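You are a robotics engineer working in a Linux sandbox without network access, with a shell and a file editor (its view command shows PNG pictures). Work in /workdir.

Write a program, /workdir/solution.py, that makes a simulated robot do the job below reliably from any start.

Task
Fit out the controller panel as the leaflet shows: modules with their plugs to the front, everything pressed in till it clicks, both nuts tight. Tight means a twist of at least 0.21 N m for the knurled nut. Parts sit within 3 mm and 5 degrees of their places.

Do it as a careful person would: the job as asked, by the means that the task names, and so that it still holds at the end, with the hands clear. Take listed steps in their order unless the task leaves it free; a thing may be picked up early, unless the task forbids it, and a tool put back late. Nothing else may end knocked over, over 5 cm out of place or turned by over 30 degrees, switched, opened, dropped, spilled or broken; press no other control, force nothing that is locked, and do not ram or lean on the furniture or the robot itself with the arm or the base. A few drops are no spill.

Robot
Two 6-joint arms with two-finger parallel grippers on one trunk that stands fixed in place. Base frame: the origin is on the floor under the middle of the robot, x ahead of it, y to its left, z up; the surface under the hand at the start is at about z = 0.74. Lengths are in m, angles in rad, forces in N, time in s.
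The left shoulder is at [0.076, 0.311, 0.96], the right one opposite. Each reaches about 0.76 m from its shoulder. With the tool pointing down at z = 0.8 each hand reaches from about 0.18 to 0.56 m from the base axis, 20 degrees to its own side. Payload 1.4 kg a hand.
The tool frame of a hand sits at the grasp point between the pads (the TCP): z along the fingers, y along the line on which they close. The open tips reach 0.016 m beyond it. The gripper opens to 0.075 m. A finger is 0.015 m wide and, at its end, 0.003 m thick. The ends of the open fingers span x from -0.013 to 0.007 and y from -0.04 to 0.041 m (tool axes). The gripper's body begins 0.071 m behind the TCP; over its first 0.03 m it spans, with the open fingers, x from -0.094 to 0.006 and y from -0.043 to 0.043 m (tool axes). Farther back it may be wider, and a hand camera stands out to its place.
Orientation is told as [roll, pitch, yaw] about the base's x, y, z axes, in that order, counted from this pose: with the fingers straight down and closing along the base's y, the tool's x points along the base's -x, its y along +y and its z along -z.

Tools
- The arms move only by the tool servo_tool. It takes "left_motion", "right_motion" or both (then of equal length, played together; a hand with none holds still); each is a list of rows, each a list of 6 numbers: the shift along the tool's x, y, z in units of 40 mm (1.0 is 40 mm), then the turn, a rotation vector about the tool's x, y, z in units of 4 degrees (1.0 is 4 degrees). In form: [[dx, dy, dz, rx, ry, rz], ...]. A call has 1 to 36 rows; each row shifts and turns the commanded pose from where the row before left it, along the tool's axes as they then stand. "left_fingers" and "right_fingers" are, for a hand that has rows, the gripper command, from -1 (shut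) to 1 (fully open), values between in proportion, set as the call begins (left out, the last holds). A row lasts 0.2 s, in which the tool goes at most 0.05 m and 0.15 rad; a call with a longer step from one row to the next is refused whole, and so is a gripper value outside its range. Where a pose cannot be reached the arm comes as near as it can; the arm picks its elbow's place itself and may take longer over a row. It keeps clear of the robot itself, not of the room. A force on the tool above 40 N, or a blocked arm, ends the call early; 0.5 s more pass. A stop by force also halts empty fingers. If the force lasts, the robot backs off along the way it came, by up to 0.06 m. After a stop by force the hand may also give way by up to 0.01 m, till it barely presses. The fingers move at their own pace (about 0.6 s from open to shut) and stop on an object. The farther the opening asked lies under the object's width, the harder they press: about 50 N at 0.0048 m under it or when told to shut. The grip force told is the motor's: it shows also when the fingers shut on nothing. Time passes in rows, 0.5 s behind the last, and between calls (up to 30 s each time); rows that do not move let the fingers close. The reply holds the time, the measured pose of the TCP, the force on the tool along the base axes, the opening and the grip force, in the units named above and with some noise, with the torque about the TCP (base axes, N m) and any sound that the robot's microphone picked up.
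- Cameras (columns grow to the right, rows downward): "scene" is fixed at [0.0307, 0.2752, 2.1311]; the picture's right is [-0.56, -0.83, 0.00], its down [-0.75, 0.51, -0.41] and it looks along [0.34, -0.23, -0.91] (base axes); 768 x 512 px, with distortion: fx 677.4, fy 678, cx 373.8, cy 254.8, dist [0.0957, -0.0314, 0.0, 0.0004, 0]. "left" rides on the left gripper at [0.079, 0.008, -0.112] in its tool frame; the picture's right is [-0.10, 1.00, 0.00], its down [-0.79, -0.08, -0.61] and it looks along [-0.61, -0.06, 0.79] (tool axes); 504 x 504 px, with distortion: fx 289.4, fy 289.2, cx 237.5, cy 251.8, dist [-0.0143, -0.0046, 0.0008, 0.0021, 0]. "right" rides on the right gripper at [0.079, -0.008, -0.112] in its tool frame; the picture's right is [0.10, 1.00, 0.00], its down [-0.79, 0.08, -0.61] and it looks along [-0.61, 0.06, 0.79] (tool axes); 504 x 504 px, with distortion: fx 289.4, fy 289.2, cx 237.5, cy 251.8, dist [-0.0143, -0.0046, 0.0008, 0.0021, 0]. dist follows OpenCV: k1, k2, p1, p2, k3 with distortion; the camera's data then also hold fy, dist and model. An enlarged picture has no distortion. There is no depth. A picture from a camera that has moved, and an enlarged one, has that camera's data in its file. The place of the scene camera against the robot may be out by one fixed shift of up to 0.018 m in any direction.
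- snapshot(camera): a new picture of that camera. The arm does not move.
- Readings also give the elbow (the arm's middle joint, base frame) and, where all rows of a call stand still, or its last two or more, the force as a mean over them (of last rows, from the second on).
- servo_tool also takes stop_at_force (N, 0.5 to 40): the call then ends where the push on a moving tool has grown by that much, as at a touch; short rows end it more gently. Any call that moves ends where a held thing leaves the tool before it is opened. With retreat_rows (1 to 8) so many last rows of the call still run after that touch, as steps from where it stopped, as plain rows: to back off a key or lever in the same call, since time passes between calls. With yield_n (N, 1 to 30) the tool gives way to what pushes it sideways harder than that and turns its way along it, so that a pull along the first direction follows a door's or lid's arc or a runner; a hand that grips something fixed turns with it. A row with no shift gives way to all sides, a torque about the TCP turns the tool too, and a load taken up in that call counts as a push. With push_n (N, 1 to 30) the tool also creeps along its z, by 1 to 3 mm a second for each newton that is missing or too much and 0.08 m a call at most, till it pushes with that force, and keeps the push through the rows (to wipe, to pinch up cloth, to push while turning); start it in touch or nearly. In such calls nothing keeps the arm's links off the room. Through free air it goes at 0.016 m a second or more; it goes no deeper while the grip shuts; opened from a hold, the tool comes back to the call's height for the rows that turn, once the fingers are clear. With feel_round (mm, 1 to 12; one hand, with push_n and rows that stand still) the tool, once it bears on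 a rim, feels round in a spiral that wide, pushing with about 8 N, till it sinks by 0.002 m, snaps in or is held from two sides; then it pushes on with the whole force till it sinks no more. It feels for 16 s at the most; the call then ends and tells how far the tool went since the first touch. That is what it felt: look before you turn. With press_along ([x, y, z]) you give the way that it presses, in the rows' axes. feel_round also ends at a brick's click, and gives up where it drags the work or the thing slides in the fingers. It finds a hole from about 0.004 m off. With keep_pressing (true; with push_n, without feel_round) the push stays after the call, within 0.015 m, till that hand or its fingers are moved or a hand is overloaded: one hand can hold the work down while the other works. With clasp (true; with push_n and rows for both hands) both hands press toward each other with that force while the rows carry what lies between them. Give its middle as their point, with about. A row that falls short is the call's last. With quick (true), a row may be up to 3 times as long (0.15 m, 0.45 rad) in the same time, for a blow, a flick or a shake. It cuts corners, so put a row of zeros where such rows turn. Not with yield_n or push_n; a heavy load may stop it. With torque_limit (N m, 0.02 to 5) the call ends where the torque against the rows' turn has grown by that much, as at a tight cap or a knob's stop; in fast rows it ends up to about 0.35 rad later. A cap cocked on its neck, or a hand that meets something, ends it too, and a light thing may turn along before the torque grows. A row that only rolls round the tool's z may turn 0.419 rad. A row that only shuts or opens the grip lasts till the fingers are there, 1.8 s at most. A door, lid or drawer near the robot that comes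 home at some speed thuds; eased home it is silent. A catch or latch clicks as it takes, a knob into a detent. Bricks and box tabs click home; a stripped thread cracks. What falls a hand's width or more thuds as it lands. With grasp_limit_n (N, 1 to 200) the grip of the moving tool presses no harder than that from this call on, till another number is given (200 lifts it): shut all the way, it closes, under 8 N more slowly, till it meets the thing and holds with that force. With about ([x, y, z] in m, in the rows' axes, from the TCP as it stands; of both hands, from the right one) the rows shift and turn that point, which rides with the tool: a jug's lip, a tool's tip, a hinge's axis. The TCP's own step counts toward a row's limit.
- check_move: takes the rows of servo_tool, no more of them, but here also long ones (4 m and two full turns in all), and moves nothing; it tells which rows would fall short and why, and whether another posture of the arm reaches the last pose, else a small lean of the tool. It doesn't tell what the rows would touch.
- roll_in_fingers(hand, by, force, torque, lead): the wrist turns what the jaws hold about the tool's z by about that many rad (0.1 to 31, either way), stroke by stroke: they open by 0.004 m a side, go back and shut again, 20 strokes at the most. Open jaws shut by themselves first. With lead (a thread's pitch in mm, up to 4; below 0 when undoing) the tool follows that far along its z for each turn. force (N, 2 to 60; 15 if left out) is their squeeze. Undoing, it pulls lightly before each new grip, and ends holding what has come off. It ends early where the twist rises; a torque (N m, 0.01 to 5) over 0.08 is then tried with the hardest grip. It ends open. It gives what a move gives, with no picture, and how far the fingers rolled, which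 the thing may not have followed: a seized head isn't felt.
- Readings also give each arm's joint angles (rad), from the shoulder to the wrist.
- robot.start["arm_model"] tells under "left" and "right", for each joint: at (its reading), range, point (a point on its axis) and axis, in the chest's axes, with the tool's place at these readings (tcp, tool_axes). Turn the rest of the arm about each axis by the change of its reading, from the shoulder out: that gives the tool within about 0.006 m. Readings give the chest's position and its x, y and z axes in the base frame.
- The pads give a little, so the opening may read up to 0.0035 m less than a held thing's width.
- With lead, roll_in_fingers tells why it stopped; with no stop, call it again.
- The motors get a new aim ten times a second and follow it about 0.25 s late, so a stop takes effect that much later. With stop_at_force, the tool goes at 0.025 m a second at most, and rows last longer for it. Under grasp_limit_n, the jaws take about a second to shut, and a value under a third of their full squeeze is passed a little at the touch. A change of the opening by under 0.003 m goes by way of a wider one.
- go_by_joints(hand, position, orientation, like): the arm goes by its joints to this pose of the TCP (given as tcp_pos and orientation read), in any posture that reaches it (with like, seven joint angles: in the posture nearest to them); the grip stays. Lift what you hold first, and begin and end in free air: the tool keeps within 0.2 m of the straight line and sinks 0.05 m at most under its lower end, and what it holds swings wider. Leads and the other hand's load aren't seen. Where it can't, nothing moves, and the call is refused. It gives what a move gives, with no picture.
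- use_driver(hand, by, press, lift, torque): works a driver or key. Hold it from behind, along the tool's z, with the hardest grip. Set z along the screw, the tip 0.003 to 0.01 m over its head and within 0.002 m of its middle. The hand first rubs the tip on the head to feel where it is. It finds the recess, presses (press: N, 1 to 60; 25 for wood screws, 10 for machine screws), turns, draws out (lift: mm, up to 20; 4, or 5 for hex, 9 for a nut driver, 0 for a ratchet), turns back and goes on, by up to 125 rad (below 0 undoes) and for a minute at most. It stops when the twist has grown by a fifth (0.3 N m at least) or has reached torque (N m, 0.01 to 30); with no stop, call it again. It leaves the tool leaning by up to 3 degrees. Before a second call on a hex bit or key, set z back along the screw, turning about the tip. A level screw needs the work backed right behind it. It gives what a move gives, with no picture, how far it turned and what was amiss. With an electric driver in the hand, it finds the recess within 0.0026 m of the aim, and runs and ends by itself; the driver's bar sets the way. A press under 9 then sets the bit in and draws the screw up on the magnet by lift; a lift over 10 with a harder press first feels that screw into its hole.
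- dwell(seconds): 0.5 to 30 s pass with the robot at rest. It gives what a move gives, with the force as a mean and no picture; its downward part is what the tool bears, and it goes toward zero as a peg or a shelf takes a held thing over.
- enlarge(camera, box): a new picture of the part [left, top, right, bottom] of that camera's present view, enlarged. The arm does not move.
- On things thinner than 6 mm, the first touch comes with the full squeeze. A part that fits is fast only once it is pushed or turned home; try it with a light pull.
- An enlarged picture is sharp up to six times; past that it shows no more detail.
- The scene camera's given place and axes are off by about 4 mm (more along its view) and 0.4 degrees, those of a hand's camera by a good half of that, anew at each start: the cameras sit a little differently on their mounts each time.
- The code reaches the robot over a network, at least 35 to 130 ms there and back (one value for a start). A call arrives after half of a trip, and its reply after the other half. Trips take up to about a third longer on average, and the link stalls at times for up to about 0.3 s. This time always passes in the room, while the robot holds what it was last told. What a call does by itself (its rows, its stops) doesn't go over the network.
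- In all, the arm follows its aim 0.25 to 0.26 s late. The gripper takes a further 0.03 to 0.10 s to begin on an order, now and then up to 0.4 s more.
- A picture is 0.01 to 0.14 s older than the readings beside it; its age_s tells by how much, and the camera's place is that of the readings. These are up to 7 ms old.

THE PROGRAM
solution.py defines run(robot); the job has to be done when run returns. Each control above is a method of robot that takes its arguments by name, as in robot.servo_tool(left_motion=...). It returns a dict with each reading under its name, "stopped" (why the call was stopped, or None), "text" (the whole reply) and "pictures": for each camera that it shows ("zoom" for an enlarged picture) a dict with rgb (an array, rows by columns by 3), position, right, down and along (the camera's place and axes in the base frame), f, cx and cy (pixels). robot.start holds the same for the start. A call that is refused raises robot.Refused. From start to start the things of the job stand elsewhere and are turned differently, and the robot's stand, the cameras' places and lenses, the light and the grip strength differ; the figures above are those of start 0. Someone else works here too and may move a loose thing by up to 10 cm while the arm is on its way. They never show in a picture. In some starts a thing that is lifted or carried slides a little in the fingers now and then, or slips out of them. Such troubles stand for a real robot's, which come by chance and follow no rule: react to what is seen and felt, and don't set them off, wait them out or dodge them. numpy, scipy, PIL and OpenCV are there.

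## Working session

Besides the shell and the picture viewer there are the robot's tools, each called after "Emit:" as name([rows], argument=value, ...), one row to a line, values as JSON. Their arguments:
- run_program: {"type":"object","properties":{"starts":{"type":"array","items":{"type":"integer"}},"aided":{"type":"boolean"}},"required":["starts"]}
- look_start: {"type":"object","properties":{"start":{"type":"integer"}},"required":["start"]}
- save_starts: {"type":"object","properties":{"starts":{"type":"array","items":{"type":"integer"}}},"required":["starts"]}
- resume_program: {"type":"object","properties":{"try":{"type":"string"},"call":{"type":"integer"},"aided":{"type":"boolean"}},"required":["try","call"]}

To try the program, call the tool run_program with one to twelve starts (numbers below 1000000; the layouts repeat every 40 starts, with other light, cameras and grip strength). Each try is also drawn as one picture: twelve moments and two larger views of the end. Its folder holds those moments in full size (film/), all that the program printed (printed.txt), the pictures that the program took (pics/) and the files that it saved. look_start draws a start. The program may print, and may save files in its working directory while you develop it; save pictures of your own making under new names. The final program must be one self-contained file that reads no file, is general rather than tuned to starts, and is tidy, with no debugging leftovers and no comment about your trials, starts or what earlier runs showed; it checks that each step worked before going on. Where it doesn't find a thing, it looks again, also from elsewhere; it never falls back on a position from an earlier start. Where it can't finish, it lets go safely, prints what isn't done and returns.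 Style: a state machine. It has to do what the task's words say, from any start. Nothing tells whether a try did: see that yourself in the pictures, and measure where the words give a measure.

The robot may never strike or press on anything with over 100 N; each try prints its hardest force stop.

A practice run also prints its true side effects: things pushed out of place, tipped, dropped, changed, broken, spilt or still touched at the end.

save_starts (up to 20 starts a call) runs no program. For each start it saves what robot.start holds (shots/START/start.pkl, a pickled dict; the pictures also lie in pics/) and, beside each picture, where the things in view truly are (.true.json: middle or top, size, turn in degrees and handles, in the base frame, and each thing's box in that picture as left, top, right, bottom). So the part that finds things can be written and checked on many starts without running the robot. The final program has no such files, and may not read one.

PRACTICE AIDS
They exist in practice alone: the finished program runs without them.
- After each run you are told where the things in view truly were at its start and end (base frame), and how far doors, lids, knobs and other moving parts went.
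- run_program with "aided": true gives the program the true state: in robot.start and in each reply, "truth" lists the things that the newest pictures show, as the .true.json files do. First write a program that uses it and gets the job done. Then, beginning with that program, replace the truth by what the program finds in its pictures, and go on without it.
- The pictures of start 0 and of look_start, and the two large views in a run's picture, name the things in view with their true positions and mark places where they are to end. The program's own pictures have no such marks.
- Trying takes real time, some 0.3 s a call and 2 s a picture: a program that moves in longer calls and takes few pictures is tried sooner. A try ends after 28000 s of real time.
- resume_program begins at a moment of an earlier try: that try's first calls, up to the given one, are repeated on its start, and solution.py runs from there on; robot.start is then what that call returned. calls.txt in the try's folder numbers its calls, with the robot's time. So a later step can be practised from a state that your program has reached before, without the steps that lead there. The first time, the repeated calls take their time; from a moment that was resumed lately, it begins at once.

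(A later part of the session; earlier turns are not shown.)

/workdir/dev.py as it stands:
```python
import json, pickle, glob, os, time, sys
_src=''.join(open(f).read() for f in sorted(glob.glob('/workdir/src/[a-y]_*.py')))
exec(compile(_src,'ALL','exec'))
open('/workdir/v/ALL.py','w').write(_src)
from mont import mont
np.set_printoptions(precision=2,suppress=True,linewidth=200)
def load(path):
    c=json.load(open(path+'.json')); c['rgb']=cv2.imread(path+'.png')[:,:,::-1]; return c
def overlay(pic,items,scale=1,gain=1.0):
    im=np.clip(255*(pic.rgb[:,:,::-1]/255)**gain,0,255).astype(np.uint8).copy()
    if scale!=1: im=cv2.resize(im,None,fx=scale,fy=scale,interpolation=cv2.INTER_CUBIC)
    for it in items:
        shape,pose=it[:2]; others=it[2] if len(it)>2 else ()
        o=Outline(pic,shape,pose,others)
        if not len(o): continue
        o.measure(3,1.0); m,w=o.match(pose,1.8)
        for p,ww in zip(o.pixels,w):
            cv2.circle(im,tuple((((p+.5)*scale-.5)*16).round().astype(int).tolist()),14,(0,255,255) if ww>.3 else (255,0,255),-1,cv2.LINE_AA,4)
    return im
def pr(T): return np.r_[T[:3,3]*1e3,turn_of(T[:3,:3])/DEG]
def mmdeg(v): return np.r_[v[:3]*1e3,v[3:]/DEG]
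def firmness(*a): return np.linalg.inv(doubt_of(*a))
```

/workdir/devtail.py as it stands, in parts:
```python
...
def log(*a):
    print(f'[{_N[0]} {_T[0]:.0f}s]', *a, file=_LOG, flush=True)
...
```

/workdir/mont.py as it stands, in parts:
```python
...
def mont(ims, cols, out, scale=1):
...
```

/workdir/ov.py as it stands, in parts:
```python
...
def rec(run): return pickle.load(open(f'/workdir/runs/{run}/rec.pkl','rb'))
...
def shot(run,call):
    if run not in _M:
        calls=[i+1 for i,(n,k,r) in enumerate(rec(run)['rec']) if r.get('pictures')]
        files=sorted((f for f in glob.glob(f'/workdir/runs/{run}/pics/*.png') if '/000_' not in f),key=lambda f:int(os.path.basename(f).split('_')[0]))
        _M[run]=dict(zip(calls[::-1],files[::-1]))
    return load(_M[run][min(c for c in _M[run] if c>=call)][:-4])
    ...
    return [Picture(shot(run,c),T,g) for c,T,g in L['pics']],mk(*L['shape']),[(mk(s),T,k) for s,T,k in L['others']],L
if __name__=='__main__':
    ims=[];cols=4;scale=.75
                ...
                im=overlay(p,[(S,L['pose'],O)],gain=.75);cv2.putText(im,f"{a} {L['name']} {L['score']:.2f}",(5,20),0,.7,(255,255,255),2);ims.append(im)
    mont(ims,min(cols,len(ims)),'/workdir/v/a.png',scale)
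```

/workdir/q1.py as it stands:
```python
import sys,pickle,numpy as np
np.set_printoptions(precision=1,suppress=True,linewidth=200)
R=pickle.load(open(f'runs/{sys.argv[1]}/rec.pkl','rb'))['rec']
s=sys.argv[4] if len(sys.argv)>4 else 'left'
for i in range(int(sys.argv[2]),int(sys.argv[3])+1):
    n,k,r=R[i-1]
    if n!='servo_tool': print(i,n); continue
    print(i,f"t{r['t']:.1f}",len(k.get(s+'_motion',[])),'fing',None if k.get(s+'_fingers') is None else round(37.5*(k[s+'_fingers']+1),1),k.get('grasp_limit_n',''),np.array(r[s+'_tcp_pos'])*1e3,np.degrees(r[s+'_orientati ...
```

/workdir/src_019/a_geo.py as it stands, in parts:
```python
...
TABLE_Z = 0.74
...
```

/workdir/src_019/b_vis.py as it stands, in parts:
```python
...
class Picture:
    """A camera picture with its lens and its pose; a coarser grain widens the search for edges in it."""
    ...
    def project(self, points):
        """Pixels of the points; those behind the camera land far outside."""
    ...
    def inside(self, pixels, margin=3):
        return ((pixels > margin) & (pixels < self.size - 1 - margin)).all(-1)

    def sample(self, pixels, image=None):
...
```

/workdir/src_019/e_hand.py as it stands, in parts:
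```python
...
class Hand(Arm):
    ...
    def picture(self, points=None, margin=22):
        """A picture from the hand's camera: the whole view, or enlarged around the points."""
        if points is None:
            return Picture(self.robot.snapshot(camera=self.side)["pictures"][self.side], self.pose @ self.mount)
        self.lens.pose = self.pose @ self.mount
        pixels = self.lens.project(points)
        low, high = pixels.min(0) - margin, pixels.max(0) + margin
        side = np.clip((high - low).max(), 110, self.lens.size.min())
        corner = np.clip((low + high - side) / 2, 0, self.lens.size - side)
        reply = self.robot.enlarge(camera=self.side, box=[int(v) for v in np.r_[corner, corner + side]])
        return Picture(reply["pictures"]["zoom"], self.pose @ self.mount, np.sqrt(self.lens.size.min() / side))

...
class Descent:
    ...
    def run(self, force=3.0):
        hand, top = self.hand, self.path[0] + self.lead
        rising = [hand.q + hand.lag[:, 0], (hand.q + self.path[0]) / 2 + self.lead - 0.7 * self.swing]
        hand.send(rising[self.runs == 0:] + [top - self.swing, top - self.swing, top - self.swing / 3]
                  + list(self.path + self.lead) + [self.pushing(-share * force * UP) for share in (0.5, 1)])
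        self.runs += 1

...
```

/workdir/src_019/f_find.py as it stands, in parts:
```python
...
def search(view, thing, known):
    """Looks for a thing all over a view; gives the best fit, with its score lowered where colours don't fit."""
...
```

```bash
cd /workdir && cat > tp.py <<'EOF'
"""tp.py RUN call [x0 x1 y0 y1] ... : the scene camera's mosaic (top view) from the last scene view at or before that call"""
from ov import *
import re
def mosaic(run,call,box=(.3,.85,-.5,.5),pixel=.7e-3):
    R=rec(run)['rec']
    first=max(i for i,(n,k,r) in enumerate(R[:call]) if n=='snapshot' and k['camera']=='scene')
    pics=[Picture(shot(run,first+1))]; i=first+1
    while i<len(R) and R[i][0]=='enlarge' and R[i][1]['camera']=='scene': pics.append(Picture(shot(run,i+1))); i+=1
    xs=np.arange(box[1],box[0],-pixel); ys=np.arange(box[3],box[2],-pixel)
    P=np.dstack([*np.meshgrid(xs,ys,indexing='ij'),np.full((len(xs),len(ys)),TABLE_Z)]).astype(np.float32)
    im=np.zeros(P.shape,np.float32)
    for p in pics:
        px=p.project(P); ins=p.inside(px,1); im[ins]=p.sample(px[ins])
    im=(255*(im[:,:,::-1]/255).clip(0,1)**.8).astype(np.uint8).copy(); cv2.putText(im,f'{run[4:]} c{first+1}',(5,20),0,.6,(255,255,255),2)
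    return im
if __name__=='__main__':
    ims=[]; A=sys.argv[1:]; cols=2
    for a in A:
        if a[0]=='n': cols=int(a[1:]); continue
        run,call,*b=a.split(',')
        b=[float(v) for v in b]
        box=(b[0]-b[2],b[0]+b[2],b[1]-b[2],b[1]+b[2]) if b else (.3,.85,-.5,.5)
        ims.append(mosaic(run,int(call),box,(box[3]-box[2])/(400 if b else 1400)))
    mont(ims,min(cols,len(ims)),'/workdir/v/a.png',1)
EOF
grep -h -E "DROP|GIVING" runs/019_start15/log.txt runs/019_start19/log.txt runs/019_start18/log.txt runs/019_start17/log.txt | cut -c1-120; python tp.py 019_start15,360,.56,-.22,.12 019_start15,900,.56,-.22,.12 019_start19,900,.56,-.22,.12 019_start18,900,.5,-.2,.2 019_start17,900,.5,-.2,.2 019_start13,900,.5,-.15,.25 n3
```

```text
[45 79s]     DROP orange relay hover [448.1 -46.5 863.6  -0.2   3.5  15.1]
[80 132s]     DROP teal relay pick [ 388.7 -204.1  760.2   -0.    -0.    25.7]
[127 196s]     DROP teal relay hover [409.3 -99.7 868.4  20.2  25.3  72.6]
[194 314s]     DROP orange relay pick [ 433.6  -46.4  771.9  119.7   16.4 -119.8]
[251 411s]     DROP yellow fuse hover [ 576.3 -193.6  863.7    0.5   -0.1    0.9]
[366 420s] !!!! GIVING UP on yellow fuse
[378 501s]     DROP green fuse hover [ 577.1 -186.7  868.    -0.3   -2.9    0.1]
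[561 805s] !!!! GIVING UP on green fuse
[584 841s]     DROP red fuse pick [ 574.1 -178.5  777.1   -0.3    0.2   -0.7]
[645 967s] !!!! GIVING UP on red fuse
[40 68s]     DROP orange relay hover [343.7 -45.2 848.9   1.    0.9  -6.4]
[75 129s]     DROP teal relay pick [ 393.8 -324.8  772.1   -0.2    0.3    7. ]
[129 205s]     DROP teal relay hover [ 416.6 -247.   867.8   11.9   13.8   31.7]
[248 407s]     DROP orange relay pick [355.6 -47.7 766.9   7.8  90.4  -6.2]
[298 489s]     DROP yellow fuse hover [ 560.  -193.2  865.5    0.3   -0.2    0.4]
[413 498s] !!!! GIVING UP on yellow fuse
[425 582s]     DROP green fuse hover [ 559.4 -222.7  862.9    0.5   -0.8    0.6]
[611 883s] !!!! GIVING UP on green fuse
[645 944s]     DROP red fuse hover [ 560.7 -177.7  820.3   -0.1   -0.7    0.6]
[58 107s]     DROP orange relay hover [ 455.8 -201.4  872.1    0.9   -0.     9.3]
[138 261s]     DROP teal relay pick [ 487.5 -160.   777.8   -0.2    0.    29.9]
[187 331s]     DROP teal relay hover [472.9 -94.6 868.9  15.3  19.7  57.5]
[258 465s]     DROP orange relay pick [ 468.8 -200.4  787.1   16.2   89.1  -16.4]
[323 566s]     DROP yellow fuse hover [ 579.3 -220.6  820.4    0.6   -0.3    1.3]
[508 876s] !!!! GIVING UP on yellow fuse
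[527 914s]     DROP green fuse pick [ 578.1 -255.1  769.9   -0.2    0.6   -0.3]
[734 1258s] !!!! GIVING UP on green fuse
[755 1293s]     DROP red fuse hover [ 581.4 -179.5  820.7   -0.1   -1.3    1.1]
[38 73s]     DROP orange relay hover [ 436.7 -100.7  855.    -1.7   -0.9   21.7]
[73 132s]     DROP teal relay pick [ 364.3 -233.4  754.3   -0.1   -0.3   40.7]
[251 398s] !!!! GIVING UP on teal relay
[261 416s]     DROP orange relay pick [ 432.1 -102.4  776.3   -0.1   -0.3   23.7]
[305 478s]     DROP yellow fuse pick [ 574.  -226.6  758.4    0.3    0.1    0.4]
[391 624s]     DROP red fuse pick [ 576.5 -187.9  778.7    0.     0.3    0.9]
[428 680s]     DROP green fuse hover [ 568.  -237.4  864.    -0.1    1.7   -0.2]
```

View /workdir/v/a.png

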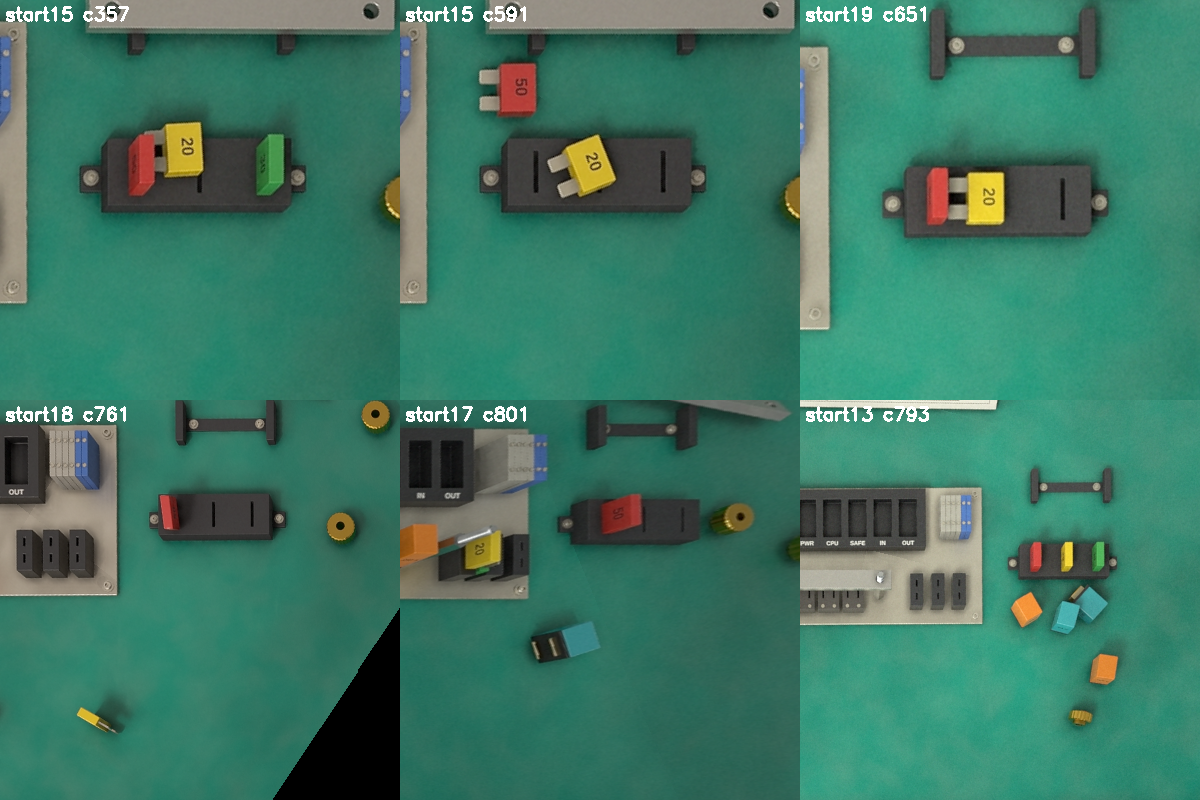

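```bash
cd /workdir && cat > q11.py <<'EOF'
import re,glob,sys,numpy as np,collections
n=collections.Counter(); ev=[]
for f in sorted(glob.glob('runs/01[3-8]_start*/log.txt')):
    st=None; first=False
    for l in open(f):
        m=re.search(r'== (\w+) (.*)',l)
        if m:
            st,cur=m[1],m[2]; first=st in('hover','set_down')
            if st=='carry': n[cur.split()[-1]]+=1
        m=re.search(r'hold vs plan \[(.*?)\]',l)
        if m:
            v=np.array(m[1].split(),float)
            if v[2]<-3.5: ev.append((cur.split()[-1],'lift',f[5:16],v[:3]))
        m=re.search(r'fit#\d+ (\w+ \w+) ([\d.]+)/\d+ d \[(.*?)\]',l)
        if m and first and m[1]==cur:
            v=np.array(m[3].split(),float)
            if float(m[2])<.55: continue
            first=False
            if v[2]<-2.5: ev.append((cur.split()[-1],st,f[5:16],v[:3]))
print(n)
for e in sorted(ev,key=lambda e:e[0]): print(*e)
EOF
python q11.py
```

```text
Counter({'module': 242, 'plug': 187, 'relay': 120, 'nut': 90, 'fuse': 80, 'bar': 71})
bar hover 013_start13 [ -0.  -14.9 -25.9]
bar hover 014_start7/ [ -0.3  -4.9 -14. ]
bar hover 017_start4/ [ 0.1  4.5 -3. ]
bar lift 018_start9/ [-4.4  1.2 -4.5]
fuse lift 013_start9/ [ 2.   0.2 -5.8]
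module set_down 013_start0/ [-0.8  4.7 -6. ]
module lift 013_start11 [-1.6 -6.6 -7.4]
module set_down 013_start5/ [-0.8 -0.  -6.8]
module hover 013_start8/ [-0.4 -0.  -2.8]
module hover 014_start11 [-0.1  0.2 -4. ]
module lift 014_start3/ [ 1.3 -4.8 -4.5]
module hover 014_start8/ [ 0.2  0.1 -2.6]
module hover 016_start14 [ 0.1  0.4 -5.5]
module hover 018_start1/ [-0.4  0.4 -5.9]
module hover 018_start11 [-0.5  0.7 -6.5]
module lift 018_start12 [  5.1   2.  -15.2]
module hover 018_start8/ [-0.8 -0.  -4.7]
plug lift 018_start12 [-0.  -0.3 -7.5]
relay hover 013_start0/ [-0.   1.  -4.5]
relay lift 013_start0/ [  0.5 -14.7 -14. ]
relay hover 013_start13 [ 0.3  0.2 -3.2]
relay hover 013_start2/ [ 0.   0.5 -3. ]
relay lift 013_start7/ [ 5.1 13.  -5.1]
relay hover 018_start12 [ 0.6  0.  -3.5]
relay hover 018_start12 [  0.3   0.9 -12.2]
relay hover 018_start16 [ 0.3  0.7 -3.3]
relay hover 018_start5/ [-0.1  0.5 -2.9]
relay lift 018_start5/ [ 0.1 -0.  -4.3]
```

```bash
cd /workdir && python seq.py 'module' 019_start6 019_start3 019_start2 019_start10 | cut -c1-420; awk '/== plan white module/,/== fitted white module/' runs/019_start6/log.txt | grep -v -E "fit#.*panel|search|pressed|== (choose|land|carry)" | cut -c1-150 | head -70
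```

```text
start6 grey module : 
   pick@30 hov . PUSH@45 SNAP l39/16.0N off[-0.2 -0. 0.5 0.2 -0.4 -0.4] fitted
start6 white module : 
   pick@54 hov !slip find find find 
   pick@149 set_down 
   pick@170 hov . PUSH@183 r56/7.0N regrip@185 PUSH@197 SNAP r57/16.0N off[2.1 -0.4 -0.6 1.5 -0.4 0. ] fitted
start6 yellow module : 
   pick@208 !slip find 
   pick@228 set_down look_around@247 
   pick@253 hov . PUSH@266 l59/7.0N l59/8.0N regrip@270 PUSH@282 SNAP l59/16.0N off[1.2 -0.4 -0.6 1.9 0.4 0.9] fitted
start3 grey module : 
   pick@30 hov !slip find look_around@52 find look_around@75 find look_around@90 look_around@95 look_around@100 look_around@106 look_around@111 look_around@116
start3 grey module : look_around@133 find GIVEUP
start3 white module : 
   pick@158 hov . PUSH@173 SNAP l55/16.0N off[-0.4 -0.1 0.4 0.2 -0.1 -0.4] fitted
start3 yellow module : 
   pick@182 hov !slip find 
   pick@205 set_down 
   pick@224 
   pick@229 set_down look_around@246 
   pick@252 hov . PUSH@265 l45/7.0N regrip@267 PUSH@277 SNAP l46/16.0N off[1.8 -1.3 -2.2 1.7 1. -0.4] fitted
start2 grey module : 
   pick@34 hov !slip find 
   pick@59 set_down 
   pick@76 hov . PUSH@89 l53/16.0N SNAP l54/20.0N off[-0.2 0. 0.9 0.1 0.8 0.5] fitted
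start2 white module : 
   pick@100 hov !slip find 
   pick@123 hov . PUSH@136 l51/7.0N regrip@138 PUSH@148 SNAP l52/16.0N off[1.1 -0.4 -0.2 1.3 -0.5 -0. ] fitted
start2 yellow module : 
   pick@157 !slip find 
   pick@177 set_down 
   pick@194 hov . PUSH@207 l49/7.0N l49/8.0N . PUSH@213 l49/7.0N l49/8.0N . PUSH@219 l48/7.0N l48/8.0N . PUSH@225 l47/7.0N l47/8.0N . PUSH@231 l48/7.0N l47/8.0N . PUSH@237 l46/7.0N l46/8.0N . PUSH@243 l47/7.0N l47/8.0N . PUSH@249 l47/7.0N l47/8.0N back_off@253 hov . PUSH@262 l48/7.0N l48/8.0N . PUSH@268 l48/7.0N l48/8.0N . PUSH@274 l47/7.0N l47/8.0N . PUSH@280 l46/7.0N l46/8.0N . PUSH@286 l47/7.0N l47/8.0N . PUSH@292
start10 grey module : 
   pick@30 hov !slip find 
   pick@52 hov . PUSH@65 SNAP l56/16.0N off[-0.2 0. 0.8 0.2 1. 0. ] fitted
start10 white module : 
   pick@74 hov !slip find 
   pick@97 
   pick@102 set_down 
   pick@120 hov . PUSH@133 l50/7.0N regrip@135 PUSH@147 SNAP l51/16.0N off[-0.3 -0. 0.2 1.7 0.7 -0.4] fitted
start10 yellow module : 
   pick@156 !slip find 
   pick@176 hov . PUSH@189 l49/7.0N regrip@191 PUSH@199 SNAP l50/16.0N off[2.3 -0.9 -0.7 2.6 -0.3 0.1] fitted
[51 94s] == plan white module
[51 94s]     white module left lean 45 from 3 to -0 tip [ 1.  0. 50.] skew 0 seat dz 6 cost 3.9
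[51 94s] == approach white module
[54 99s]    fit#22 white module 0.98/87 d [-1.7  2.7 -2.3  0.5  0.  -0. ] prior [3.7 3.7 2.6 0.6 0.7 2.1] post [0.4 0.3 0.3 0.3 0.3 0.4] 0.0s
[54 99s] == pick white module
[56 101s]    fit#23 white module 0.99/160 d [ 0.6  1.2  0.   0.2 -0.3  0.1] prior [2.4 2.8 1.1 0.4 0.4 0.6] post [0.2 0.1 0.1 0.1 0.2 0.2] 0.0s
[60 106s]    fit#24 white module 0.99/173 d [ 0.5  0.   1.6  0.5 -0.   0. ] prior [3.  0.6 3.  0.7 3.  0.7] post [0.2 0.1 0.1 0.1 0.2 0.3] 0.0s
[60 106s]     opening 27.3 hold vs plan [ 1.6  0.6  1.6  0.5 -0.1  0. ]
[60 106s]     white module left lean 45 to -0 tip [-0. -0. 48.] skew 0 seat dz 6 cost 2.3
[60 106s] == hover white module
[61 107s]     DROP white module hover [665.8 377.7 812.    0.4   2.3   3.3]
[63 110s]     TROUBLE the part slipped out of the fingers
[63 110s] == recover white module
[65 113s] == find white module
[71 116s]     rest None | white module None | teal relay None
[71 116s] == tour white module
[102 205s]     white module None
[102 205s]     cpu 17s
[102 205s] == find white module
[108 208s]     white module None
[108 208s]     cpu 5s
[108 208s] == tour white module
[140 298s]     white module None
[140 298s]     cpu 16s
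[140 298s] == find white module
[146 301s]     white module [ 654.  375.  768. -125.    4.  126.]
[146 301s]     cpu 5s
[146 301s] == tour white module
[146 301s]     white module [ 654.  375.  768. -125.    4.  126.]
[146 301s] == plan white module
[146 301s]     white module left lean 55 from -4 to -150 tip [-8.  0. 37.] skew 0 stand [360.   0. 740.   0.   0.  30.] cost 8.7
[146 301s] == approach white module
[149 313s]    fit#49 white module 0.96/30 d [ 2.2  1.2  2.1  0.1 -0.5 -1. ] prior [5.2 5.9 4.8 0.9 1.  2.3] post [1.7 0.6 0.8 0.7 0.7 0.6] 0.0s
[149 313s] == pick white module
[151 315s]    fit#50 white module 1.00/50 d [ 0.4  0.6  0.1 -0.  -0.2 -0. ] prior [3.4 4.  1.4 0.8 0.7 1. ] post [1.  0.3 0.4 0.5 0.4 0.3] 0.0s
[153 316s]    fit#51 white module 1.00/48 d [-0.3 -0.2 -0.2 -0.   0.  -0.1] prior [2.5 2.8 0.9 0.7 0.6 0.7] post [0.9 0.3 0.3 0.5 0.4 0.3] 0.0s
[158 323s]    fit#52 white module 0.76/141 d [ 1.1  0.   0.6 -0.8  0.4 -0. ] prior [3.  0.7 3.  0.7 3.  0.7] post [0.3 0.1 0.1 0.2 0.2 0.3] 0.2s
[158 323s]     opening 27.3 hold vs plan [-0.9  0.2 -0.3  0.  -0.3  0.8]
[158 323s]     white module NONE
[158 323s] == set_down white module
[161 332s]    fit#53 white module 0.76/178 d [ 0.1 -0.   0.2  0.1 -0.1  0.8] prior [2.6 1.6 3.  2.  3.5 0.7] post [0.1 0.1 0.2 0.3 0.2 0.1] 0.3s
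[166 340s] == plan white module
[166 340s]     white module right lean 58 from 30 to -0 tip [ 7.  0. 47.] skew 0 seat dz 6 cost 4.2
[166 340s] == approach white module
[170 355s]    fit#54 white module 0.96/81 d [ 0.6  5.5  1.9  0.7 -0.3 -2. ] prior [8.4 8.9 5.5 1.3 1.1 4.1] post [0.4 0.5 0.2 0.3 0.3 0.6] 0.2s
[170 355s] == pick white module
[172 357s]    fit#55 white module 0.94/182 d [ 0.1  1.  -0.3 -0.3  0.6  0.1] prior [5.3 5.5 1.3 0.8 0.7 1.3] post [0.2 0.3 0.1 0.2 0.2 0.5] 0.0s
[176 363s]    fit#56 white module 0.99/151 d [-0.9 -0.6  0.3  0.2 -0.2 -0. ] prior [2.7 1.5 3.  1.5 2.7 0.7] post [0.3 0.3 0.1 0.2 0.3 0.5] 0.0s
[176 363s]     opening 27.7 hold vs plan [-1.3 -0.1 -0.4  0.  -0.3 -0. ]
[176 363s]     white module right lean 57 to 0 tip [ 8.  0. 47.] skew 0 seat dz 6 cost 2.9
[176 363s] == hover white module
[179 369s]    fit#57 white module 0.92/77 d [-0.6 -0.2  0.1 -0.1 -0.2  0.2] prior [2.  0.6 2.  0.7 2.  0.7] post [0.7 0.3 0.3 0.2 0.7 0.6] 0.0s
[181 371s]    fit#60 white module 0.96/122 d [-0.3 -0.2  0.4  0.  -1.1  0. ] prior [1.  0.6 1.  0.7 1.  0.7] post [0.4 0.2 0.2 0.1 0.4 0.5] 0.0s
[183 374s]    fit#62 white module 0.98/127 d [ 0.3 -0.1 -0.2  0.1  0.4  0.2] prior [1.  0.6 1.  0.7 1.  0.7] post [0.4 0.2 0.2 0.1 0.5 0.5] 0.0s
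[183 374s]     in place [ 0.5  0.1  7.8  6.   0.6 -0.1]
[183 374s]     miss [ 0.5  0.1 -2.2 -0.   0.6 -0.1] F [-8.1 -7.6  3.4]
[183 374s] == push white module
[185 377s]    fit#64 white module 0.99/126 d [ 0.2 -0.1 -0.1  0.1  0.3  0.3] prior [1.  0.6 1.  0.7 1.  0.7] post [0.4 0.2 0.2 0.1 0.5 0.5] 0.0s
[185 377s]     in place [0.6 0.1 5.8 5.8 0.1 0.1]
[185 377s]     read [-0.7  0.2  4.1  5.9  0.6  0. ]
[185 377s] == regrip white module
[189 382s]    fit#65 white module 1.00/133 d [-0.9  1.9  0.8  0.  -0.   0.4] prior [2. 2. 2. 2. 2. 2.] post [0.5 0.3 0.2 0.1 0.5 0.7] 0.0s
[191 383s]    fit#66 white module 0.99/133 d [0.4 0.1 0.4 0.  0.4 0.4] prior [2. 2. 2. 2. 2. 2.] post [0.2 0.3 0.1 0.1 0.3 0.7] 0.0s
[193 384s]    fit#67 white module 0.98/135 d [ 0.5 -0.3 -0.5 -0.1  0.5 -0.1] prior [2. 2. 2. 2. 2. 2.] post [0.2 0.3 0.1 0.1 0.3 0.6] 0.0s
[195 385s]    fit#68 white module 0.99/132 d [ 0.3 -1.7 -0.3 -0.1  0.  -0.2] prior [2. 2. 2. 2. 2. 2.] post [0.5 0.3 0.2 0.1 0.5 0.7] 0.0s
[197 387s]    fit#70 white module 0.99/123 d [-0.  -0.6  0.3  1.5  0.1  0.4] prior [2.  0.6 2.  0.7 2.  0.7] post [0.5 0.2 0.3 0.1 0.6 0.5] 0.0s
[197 387s]     regripped 27.3 depth 7.9 miss [ 0.6 -0.4 -4.3  7.7  1.5 -0.2]
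[197 387s] == push white module
[198 390s]    >> servo_tool None heard: snap
[198 390s]     read [-0.3 -0.5 -0.7  0.5  0.  -0.4]
```

```bash
cd /workdir && awk '/== hover grey module/,/GIVING/' runs/019_start3/log.txt | grep -v -E "fit#.*panel|pressed|== (choose|land|carry|tour)|cpu" | cut -c1-170 | head -34; python tp.py 019_start3,50,.53,.27,.12 019_start6,80,.65,.35,.12 019_start13,900,.38,-.27,.06 019_start5,900,.55,-.1,.3 019_start9,200,.62,-.23,.15 019_start17,240,.45,-.17,.12 n3
```

```text
[36 64s] == hover grey module
[37 65s]     DROP grey module hover [574.  260.3 861.8   1.5   2.4   7.8]
[38 66s]    >> servo_tool None heard: thud
[39 68s]     TROUBLE the part slipped out of the fingers
[39 68s] == recover grey module
[41 70s] == find grey module
[49 74s]    search white module 0.97
[49 74s]    search grey module 0.60
[49 74s]    search yellow module 0.84
[49 74s]    search white plug 0.77
[49 74s]    search grey plug 0.91
[49 74s]    search yellow plug 0.97
[49 74s]     grey module [ 536.  232.  754.   39. -104. -103.]
[49 74s]     grey module [ 536.  232.  754.   39. -104. -103.]
[49 74s] == plan grey module
[49 74s]     grey module left lean 50 from -49 to 60 tip [ 0. -6. 27.] skew 0 stand [360.   0. 740.   0.   0. -30.] cost 6.0
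[49 74s] == approach grey module
[52 86s]    fit#11 grey module 0.40/90 d [ -1.9 -17.    6.9  -1.1  -0.3  -0.5] prior [6.  6.1 4.4 1.1 1.3 2.3] post [0.8 1.1 0.6 0.7 0.7 0.9] 0.2s
[52 86s] == look_around grey module
[54 90s]    search grey module 0.48
[54 90s]     grey module None
[54 90s] == find grey module
[62 94s]    search white module 0.97
[62 94s]    search grey module 0.32
[62 94s]    search yellow module 0.84
[62 94s]    search white plug 0.77
[62 94s]    search grey plug 0.91
[62 94s]    search yellow plug 0.97
[62 94s]     grey module None
[64 101s]    search grey module 0.46
[66 105s]    search grey module 0.37
[69 113s]    search grey module 0.20
[72 120s]    search grey module 0.59
[72 120s]     grey module [ 503.  262.  740.   -0.    0. -118.]
```

View /workdir/v/a.png

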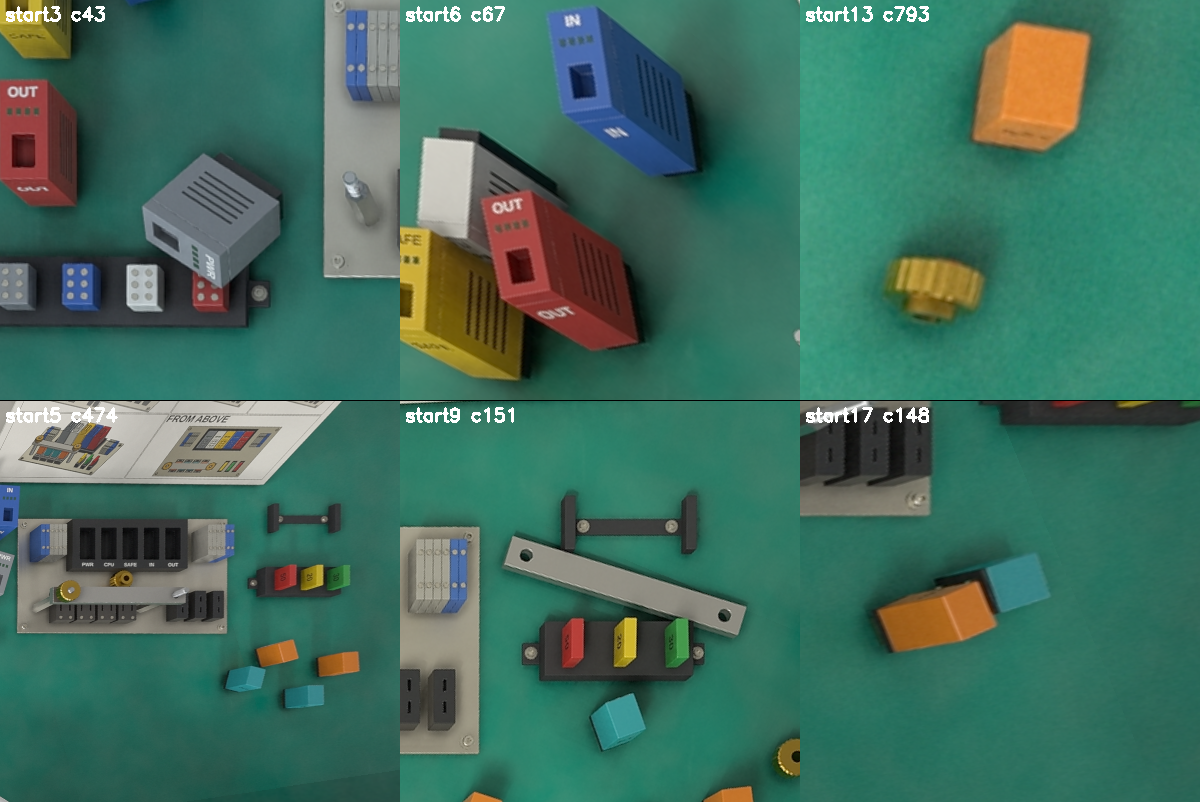

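```bash
cd /workdir && python seq.py 'plug' 019_start10 019_start2 019_start3 019_start6| cut -c1-330; awk '/== plan yellow plug/,0' runs/019_start10/log.txt | grep -v -E "fit#.*panel|search|== (choose|land|carry|tour)|cpu" | cut -c1-170 | tail -22; python seq.py relay 019_start19 019_start17 | cut -c1-400
```

```text
start10 grey plug : 
   pick@208 !slip find 
   pick@228 look_around@230 
   pick@236 look_around@238 look_around@243 look_around@248 
   pick@253 look_around@255 
   pick@259 look_around@261 look_around@266 
   pick@271 look_around@273 
   pick@278 look_around@280 
   pick@285 look_around@287 GIVEUP
start10 white plug : 
   pick@294 !slip find 
   pick@315 set_down 
   pick@333 hov . PUSH@346 r76/16.0N SNAP r76/20.0N off[-0.2 -4. -7.9 1. -1.1 2.5] fitted
start10 yellow plug : 
   pick@358 !slip find 
   pick@378 hov . PUSH@392 l48/16.0N l48/20.0N l48/24.0N off[5.4 2.5 -0.6 0.1 -1.1 0.4] 
   pick@405 hov . PUSH@418 r53/16.0N r54/20.0N r54/24.0N off[0.9 -1.9 0.2 0.5 0.6 0.3] 
    PRESS@428 r52/16.0N r52/20.0N off[0.5 -0.3 -0.3 -0.9 0.1 0.2] 
    PRESS@437 r51/16.0N r52/20.0N off[-0.2 -0.3 -0.5 -0.6 -0. -0.1] 
    PRESS@447 r51/16.0N r51/20.0N off[-0.1 -0.4 -0.7 -0.3 -0. -0.3] fitted
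start2 grey plug : 
   pick@332 hov !slip find find find find find find find find find find find GIVEUP
start2 white plug : 
   pick@429 hov !slip find 
   pick@451 
   pick@456 set_down 
   pick@473 hov . PUSH@486 SNAP l74/16.0N off[1.6 0.1 0.9 -0.6 -1.8 -0.5] fitted
start2 yellow plug : 
   pick@496 !slip find 
   pick@516 hov . . PUSH@531 l60/16.0N l60/20.0N l60/24.0N . . PUSH@541 l60/16.0N l60/20.0N . PUSH@547 l60/16.0N l60/20.0N . PUSH@553 l60/16.0N l60/20.0N . PUSH@559 l60/16.0N l60/20.0N . PUSH@565 l59/16.0N l60/20.0N back_off@569 hov . PUSH@578 l61/16.0N l61/20.0N . . PUSH@586 l59/16.0N l60/20.0N . PUSH@592 l60/16.0N l60/20.0N . 
   pick@634 hov . PUSH@647 SNAP l76/16.0N off[0.5 0. 0.8 -0.3 1.7 -0. ] fitted
start3 white plug : 
   pick@121 !slip
start3 white plug : 
   pick@286 hov . . PUSH@301 SNAP l40/16.0N off[1.5 0.3 -1.8 -0.6 1.2 -0. ] fitted
start3 yellow plug : 
   pick@310 hov !slip find find find find find find find find find find find GIVEUP
start6 grey plug : 
   pick@291 !slip find 
   pick@309 set_down 
   pick@326 hov . . PUSH@341 SNAP l54/16.0N off[0.1 0. 0.1 -1.1 -0.7 -0.7] fitted
start6 white plug : 
   pick@351 hov !slip find 
   pick@371 hov . PUSH@385 l58/16.0N l59/20.0N . . . PUSH@395 l56/16.0N l57/20.0N . . . PUSH@405 l57/16.0N l58/20.0N . PUSH@411 l57/16.0N l57/20.0N back_off@415 hov . . PUSH@426 l57/16.0N l57/20.0N . PUSH@432 l57/16.0N l58/20.0N . PUSH@438 l57/16.0N l57/20.0N . PUSH@444 l57/16.0N l57/20.0N . PUSH@450 l57/16.0N l57/20.0N . PUSH@4
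   pick@477 hov . . PUSH@492 r57/16.0N r57/20.0N . PUSH@498 r57/16.0N r58/20.0N . PUSH@504 r57/16.0N r58/20.0N . PUSH@510 r57/16.0N r57/20.0N . PUSH@516 r57/16.0N r58/20.0N . PUSH@522 r56/16.0N r57/20.0N . PUSH@528 r57/16.0N r57/20.0N back_off@532 hov . . . PUSH@545 r58/16.0N r59/20.0N . PUSH@551 r58/16.0N r58/20.0N . PUSH@557 r
   pick@593 
   pick@599 hov . PUSH@612 r76/16.0N r77/20.0N . PUSH@618 r77/16.0N r77/20.0N . PUSH@624 r76/16.0N r76/20.0N . PUSH@630 r77/16.0N r77/20.0N . PUSH@636 r78/16.0N r78/20.0N . . . PUSH@646 r78/16.0N r79/20.0N back_off@650 hov . . PUSH@661 r76/16.0N r77/20.0N . . . . PUSH@673 r77/16.0N r77/20.0N . PUSH@679 r77/16.0N r77/20.0N . back
   pick@699 hov . . . PUSH@716 r77/16.0N r78/20.0N . PUSH@722 r77/16.0N r77/20.0N . . . PUSH@732 r77/16.0N r77/20.0N . PUSH@738 r77/16.0N r77/20.0N back_off@742 hov . PUSH@751 r76/16.0N r77/20.0N . PUSH@757 r77/16.0N r77/20.0N . PUSH@763 r77/16.0N r78/20.0N . PUSH@769 r78/16.0N r78/20.0N . PUSH@775 r78/16.0N r79/20.0N . PUSH@781
[428 667s]     off seat [ 0.9 -1.9  0.2  0.5  0.6  0.3]
[428 667s] == press yellow plug
[433 676s]     pressed r lean 52 asked 16.0 step [-0.7  1.2 -0. ] got [12.3 10.4 -0.7] moved [ 0.2 -0.5 -0.3  0.1 -0.3 -0.4]
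[434 681s]     pressed r lean 52 asked 20.0 step [-0.7  1.2 -0. ] got [ 7.2  5.9 -1.7] moved [-0.3 -0.3 -0.7 -0.1  0.2 -0.2]
[436 684s] == check yellow plug
[437 684s]    fit#165 yellow plug 0.85/95 d [-0.3  1.2 -0.5 -1.3 -0.4  0. ] prior [1. 1. 3. 2. 2. 2.] post [0.5 0.2 0.2 0.5 0.6 0.5] 0.0s
[437 684s]     off seat [ 0.5 -0.3 -0.3 -0.9  0.1  0.2]
[437 684s] == press yellow plug
[443 694s]     pressed r lean 51 asked 16.0 step [-0.3 -0.   0. ] got [ 5.7  4.1 -1.8] moved [ 1.4  0.3 -0.7  0.2 -0.8 -0.3]
[444 699s]     pressed r lean 52 asked 20.0 step [-0.3 -0.   0. ] got [ 4.6  3.8 -1.4] moved [ 1.6 -0.1 -0.1  0.1 -0.4 -0.2]
[446 701s] == check yellow plug
[447 701s]    fit#168 yellow plug 0.83/96 d [-0.5 -0.  -0.3  0.1 -0.1 -0.3] prior [1. 1. 3. 2. 2. 2.] post [0.6 0.2 0.2 0.5 0.6 0.5] 0.0s
[447 701s]     off seat [-0.2 -0.3 -0.5 -0.6 -0.  -0.1]
[447 701s] == press yellow plug
[452 710s]     pressed r lean 51 asked 16.0 step [0.1 0.  0. ] got [-2.6 -3.  -3.4] moved [ 1.2 -0.1 -2.3 -0.3 -0.3 -0.5]
[453 715s]     pressed r lean 51 asked 20.0 step [0.1 0.  0. ] got [12.3  9.4 -0.6] moved [ 0.9  0.1 -0.   0.1 -0.7 -0.1]
[455 718s] == check yellow plug
[456 718s]    fit#171 yellow plug 0.84/97 d [ 0.  -0.2 -0.3  0.2 -0.  -0.2] prior [1. 1. 3. 2. 2. 2.] post [0.6 0.2 0.2 0.5 0.7 0.6] 0.0s
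[456 718s]     off seat [-0.1 -0.4 -0.7 -0.3 -0.  -0.3]
[456 718s] == fitted yellow plug
[456 718s]     errors ('l', array([ -3.,  -2.,  -7., -96.,  -3.,  14.]), array([-38.,  10.,   2.])) ('r', array([ 11.,   1.,  13.,  32.,  25., -44.]), array([4., 7., 1.])
[456 718s] == finish yellow plug
start19 orange relay : 
   pick@33 hov !slip 
   pick@48 hov . PUSH@61 SNAP r56/16.0N off[0.4 0.1 0. 0.8 0.1 -0.6] fitted
start19 teal relay : 
   pick@70 !slip 
   pick@83 hov . . . PUSH@100 l43/16.0N SNAP l43/20.0N off[-0. 0. -0.1 0.6 -0. 0.1] fitted find 
   pick@122 hov !slip find 
   pick@147 hov . PUSH@160 r62/16.0N r62/20.0N r62/24.0N off[1.2 -0.1 1.8 1.5 -1.6 -0.9] 
    PRESS@170 r40/16.0N r40/20.0N off[0.9 -1.6 1.2 0.5 -2.4 9.4] 
    PRESS@180 r46/16.0N r42/20.0N off[0.9 -1.6 1.2 0.5 -2.4 9.4] look_around@189 
   pick@198 
   pick@203 set_down 
   pick@221 hov . PUSH@234 SNAP l21/16.0N off[-0.1 -0.2 0.4 -1.7 -0.1 0. ] fitted
start19 orange relay : 
   pick@243 set_down 
   pick@263 hov . . . PUSH@280 r61/16.0N SNAP r61/20.0N off[0.7 0. 0.2 0.4 -0.8 -0. ] fitted
start17 orange relay : 
   pick@30 hov !slip 
   pick@46 hov . PUSH@59 SNAP r54/16.0N off[0.1 0.1 -0.2 -0.1 0.3 -0.5] fitted
start17 teal relay : 
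   pick@68 hov !slip look_around@83 
   pick@89 hov . back_off@103 hov . back_off@112 set_down 
   pick@126 hov . PUSH@139 SNAP l30/16.0N off[0.4 -0.1 0.2 -1.7 -0. 0.1] fitted find 
   pick@157 
   pick@165 
   pick@173 
   pick@181 
   pick@189 
   pick@197 
   pick@205 
   pick@213 
   pick@221 
   pick@229 
   pick@237 
   pick@246 GIVEUP
start17 orange relay : 
   pick@256 !slip find 
   pick@276 hov . PUSH@289 r51/16.0N SNAP r51/20.0N off[-0.4 -0.1 0.6 -0.1 3.7 -0.6] fitted
```

```bash
cd /workdir && cat > q12.py <<'EOF'
import re,glob,sys,numpy as np,collections
D=collections.defaultdict(list)
for f in sorted(glob.glob(f'runs/{sys.argv[1]}_start*/log.txt')):
    for l in open(f):
        m=re.search(r'still home (\w+) (\w+) (\w+) \[(.*?)\]',l)
        if m: D[m[2]].append((np.array(m[4].split(),float),f[9:16],m[1]))
np.set_printoptions(precision=1,suppress=True)
for k,v in D.items():
    A=np.array([a for a,_,_ in v]); print(k,len(A),'mean',A.mean(0),'sd',A.std(0),'min',A.min(0),'max',A.max(0))
    for a,f,c in v:
        if np.hypot(*a[3:5])>2.2 or np.hypot(*a[:2])>1.8: print('    ',f,c,a)
EOF
python q12.py 018; awk '/\[15[0-9] /,/\[17[0-9] /' runs/019_start17/log.txt | grep -v search | cut -c1-170 | head -24; python q1.py 019_start17 157 164 right
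```

```text
plug 57 mean [ 0.1 -0.1  0.5 -0.2  0.5 -0.2] sd [0.2 0.5 0.4 0.6 0.7 0.7] min [-0.5 -1.3 -0.5 -1.9 -1.8 -1.3] max [0.4 1.  1.2 1.  1.4 1.9]
relay 48 mean [ 0.2  0.   0.4  0.1 -1.1 -0.1] sd [0.2 0.2 0.5 1.3 0.9 0.4] min [-0.2 -0.3 -0.6 -3.3 -2.8 -0.8] max [0.7 0.5 1.3 2.4 1.3 0.7]
     start0/ teal [ 0.5  0.2  0.8  2.  -1.4 -0.2]
     start0/ teal [ 0.1  0.1  1.  -1.7 -1.6 -0.1]
     start1/ teal [-0.  -0.2  1.   2.  -1.4 -0.3]
     start11 teal [ 0.1 -0.2  1.3  1.7 -2.8 -0.5]
     start13 teal [ 0.1 -0.1  0.6 -1.9 -1.4  0.7]
     start13 orange [ 0.1 -0.2  0.8 -0.5 -2.6  0.2]
     start14 teal [ 0.1  0.1  1.   1.4 -2.4 -0.4]
     start14 teal [ 0.1 -0.2  1.  -0.5 -2.6 -0.3]
     start16 teal [ 0.1 -0.1  1.2  2.4 -1.3 -0.7]
     start16 orange [ 0.2 -0.3  0.8 -0.8 -2.8 -0.8]
     start5/ orange [ 0.4  0.3  0.3  2.3 -0.7 -0.3]
     start5/ teal [ 0.1 -0.1  0.3 -2.7  0.2 -0.1]
     start7/ teal [-0.2  0.   0.7  2.2 -0.6 -0.1]
     start8/ teal [ 0.2  0.1  1.  -3.3 -0.9 -0.7]
fuse 36 mean [ 0.1  0.1  0.3  0.1 -0.6 -0. ] sd [0.2 0.1 0.4 0.2 0.5 0.2] min [-0.2 -0.1 -0.3 -0.1 -1.3 -0.2] max [0.3 0.2 0.9 0.4 0.6 0.4]
[154 263s]     teal relay [ 448. -130.  751.   89.   14.   14.]
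[154 263s] == tour teal relay
[154 263s]     teal relay [ 448. -130.  751.   89.   14.   14.]
[154 263s] == choose teal relay
[154 263s] == plan teal relay
[154 263s]     teal relay right lean 45 from -73 to 90 tip [0. 4. 9.] skew 0 seat dz 0 cost 4.6
[154 263s] == approach teal relay
[157 272s]    fit#59 teal relay 0.79/41 d [-1.   1.5 -0.2  0.2  0.1  0.2] prior [5.1 4.6 4.1 1.  1.2 2.4] post [0.5 0.5 2.1 0.9 1.1 1. ] 0.1s
[157 272s] == pick teal relay
[159 274s]    fit#60 teal relay 0.96/148 d [ 0.1 -0.   0.   1.   0.3  0. ] prior [3.4 3.2 2.3 0.9 1.1 1.2] post [0.2 0.1 0.6 0.5 1.  0.2] 0.0s
[162 279s] == plan teal relay
[162 279s]     teal relay right lean 45 from -72 to 90 tip [0. 4. 9.] skew 0 seat dz 0 cost 5.6
[162 279s] == approach teal relay
[165 283s]    fit#61 teal relay 0.86/41 d [-0.3  0.3  0.1  0.1  0.   0.1] prior [3.  2.8 1.9 0.8 1.1 0.8] post [0.3 0.4 1.4 0.7 1.  0.6] 0.0s
[165 283s] == pick teal relay
[167 284s]    fit#62 teal relay 0.94/148 d [ 0.6 -0.   0.5  0.3  0.2 -0. ] prior [2.1 1.9 1.6 0.8 1.1 0.7] post [0.2 0.1 0.6 0.5 0.9 0.2] 0.0s
[170 290s] == plan teal relay
157 snapshot
158 t273.7 4 fing None  [ 446.  -153.2  786.7] [  0.5  46.6 -73.9] op 46.1 gf 0.1 F [-1.7  0.1  1.4]  
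159 enlarge
160 t275.8 5 fing None  [ 446.1 -153.4  773.9] [ -0.1  47.3 -74. ] op 45.8 gf 0.1 F [-6.7 -0.2  5.4]  
161 t277.2 4 fing None  [ 447.  -154.   774.2] [ -0.2  47.8 -74.1] op 45.6 gf 0.0 F [-6.5  0.7  8.6]  
162 t278.8 5 fing None  [ 445.1 -153.9  795.6] [ -1.   47.9 -74.7] op 46.1 gf 0.1 F [ 2.7 -0.5 -1.7]  
163 t280.7 6 fing 46.0  [ 447.3 -153.9  886.2] [  0.2  47.5 -74.1] op 46.1 gf 0.0 F [ 4.4 -1.3 -0.1]  
164 t282.9 8 fing None  [ 441.  -154.4  800.7] [ -0.8  47.5 -74.6] op 46.1 gf 0.0 F [-1.2 -0.1  1.1]  
```

```bash
cd /workdir && python q1.py 013_start11 648 652 right; python q1.py 016_start18 51 55 right;  python q1.py 018_start1 727 731 right; python q1.py 018_start11 687 689 right; python q1.py 018_start8 648 650 right;python q1.py 018_start8 161 163 left; python q1.py 018_start12 319 321 left; awk '/DROP tin bar/,/GIVING/' runs/019_start9/log.txt | grep -v -E "search|fit#|== (choose|tour|recover)|cpu" | cut -c1-190 | head -24
```

```text
648 t1043.0 4 fing None  [ 645.5 -231.3  755.6] [ -1.3 -54.2  60.8] op 52.9 gf 0.1 F [-8.   0.7  2.1]  
649 t1044.0 2 fing None  [ 643.7 -230.9  752. ] [  0.1 -53.6  59.7] op 52.9 gf 0.5 F [-8.1  0.4  3. ]  
650 t1045.8 4 fing 0.0  [ 649.8 -233.   753.9] [ -2.4 -53.8  61.4] op 21.2 gf 60.5 F [-4.  -0.1  3.1]  
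651 t1047.4 5 fing None  [ 645.9 -232.1  793.9] [ -0.4 -53.4  59.5] op 21.2 gf 59.8 F [-1.4 -0.3 -3.1]  
652 enlarge
51 t93.1 3 fing None  [ 647.9 -306.4  758.6] [ -0.2 -44.2  38.5] op 44.1 gf 0.1 F [-7.5 -0.8  4.7]  
52 t94.2 2 fing None  [ 646.1 -307.1  756.2] [  0.6 -43.5  37. ] op 43.7 gf 0.1 F [-0.5 -2.1 11.4]  
53 t95.8 4 fing 0.0  [ 644.6 -308.2  753.9] [  2.2 -42.9  33.9] op 24.6 gf 52.9 F [-6.  -0.3 14.1]  
54 t97.6 6 fing None  [ 639.5 -310.2  784. ] [  1.9 -40.7  33.6] op 21.5 gf 53.2 F [ 0.8 -0.8 -2.5]  
55 enlarge
727 enlarge
728 t1234.9 6 fing None  [ 666.5 -372.6  756. ] [ -1.9 -39.3  -3.3] op 44.1 gf 0.1 F [-3.7 -0.5  3.5]  
729 t1236.5 4 fing 0.0  [ 667.7 -371.8  756.6] [ -1.8 -39.3  -3.6] op 25.2 gf 55.6 F [-3.2  0.7  2.6]  
730 t1238.1 5 fing None  [ 665.2 -370.9  797.1] [ -1.7 -38.5  -3.8] op 25.2 gf 55.6 F [-0.9 -0.2 -2.3]  
731 enlarge
687 t1173.0 11 fing 44.0  [ 335.1 -232.2  870.6] [  0.6 -28.4  60. ] op 44.3 gf 0.0 F [-2.3 -0.6  0.5]  
688 t1175.6 10 fing None  [ 336.9 -234.1  787.6] [ -0.5 -28.1  60. ] op 44.3 gf 0.1 F [ 0.5 -1.4  0.9]  
689 snapshot
648 t1072.9 16 fing 44.0  [ 551.3 -316.1  882.9] [  0.8 -24.  -84.3] op 44.1 gf 0.1 F [-9.2 -1.5 -1.8]  
649 t1075.2 9 fing None  [ 552.4 -315.6  801.6] [  1.2 -24.4 -84.9] op 44.1 gf 0.0 F [ 0.1 -0.1  2.4]  
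650 snapshot
161 t218.9 13 fing 46.0  [552.6 314.7 889.9] [ -2.  -56.3  -6.6] op 46.0 gf 0.2 F [ 6.3 -1.6 -1.2]  
162 t220.9 7 fing None  [550.6 315.7 845.4] [ -3.1 -55.3  -5.6] op 46.0 gf 0.1 F [ 0.6 -0.7  1.6]  
163 snapshot
319 t765.0 6 fing 46.0  [625.3 210.2 887.1] [  5.5 -29.6  -6.6] op 46.0 gf 0.0 F [-3.7  1.5 -1.1]  
320 t767.0 7 fing None  [622.8 210.7 865. ] [  5.4 -29.9  -6.5] op 46.0 gf 0.0 F [ 6.6 -1.2  0. ]  
321 snapshot
[145 257s]     DROP tin bar pick [ 634.7 -246.5  772.3   -2.3   -2.2   58.9]
[147 260s]     TROUBLE the part slipped out of the fingers
[149 263s] == find tin bar
[160 268s]     tin bar [ 627. -243.  743.    1.   -1.   74.]
[160 268s]     tin bar [ 627. -243.  743.    1.   -1.   74.]
[160 268s] == finish tin bar
[160 268s] !!!! GIVING UP on tin bar
```

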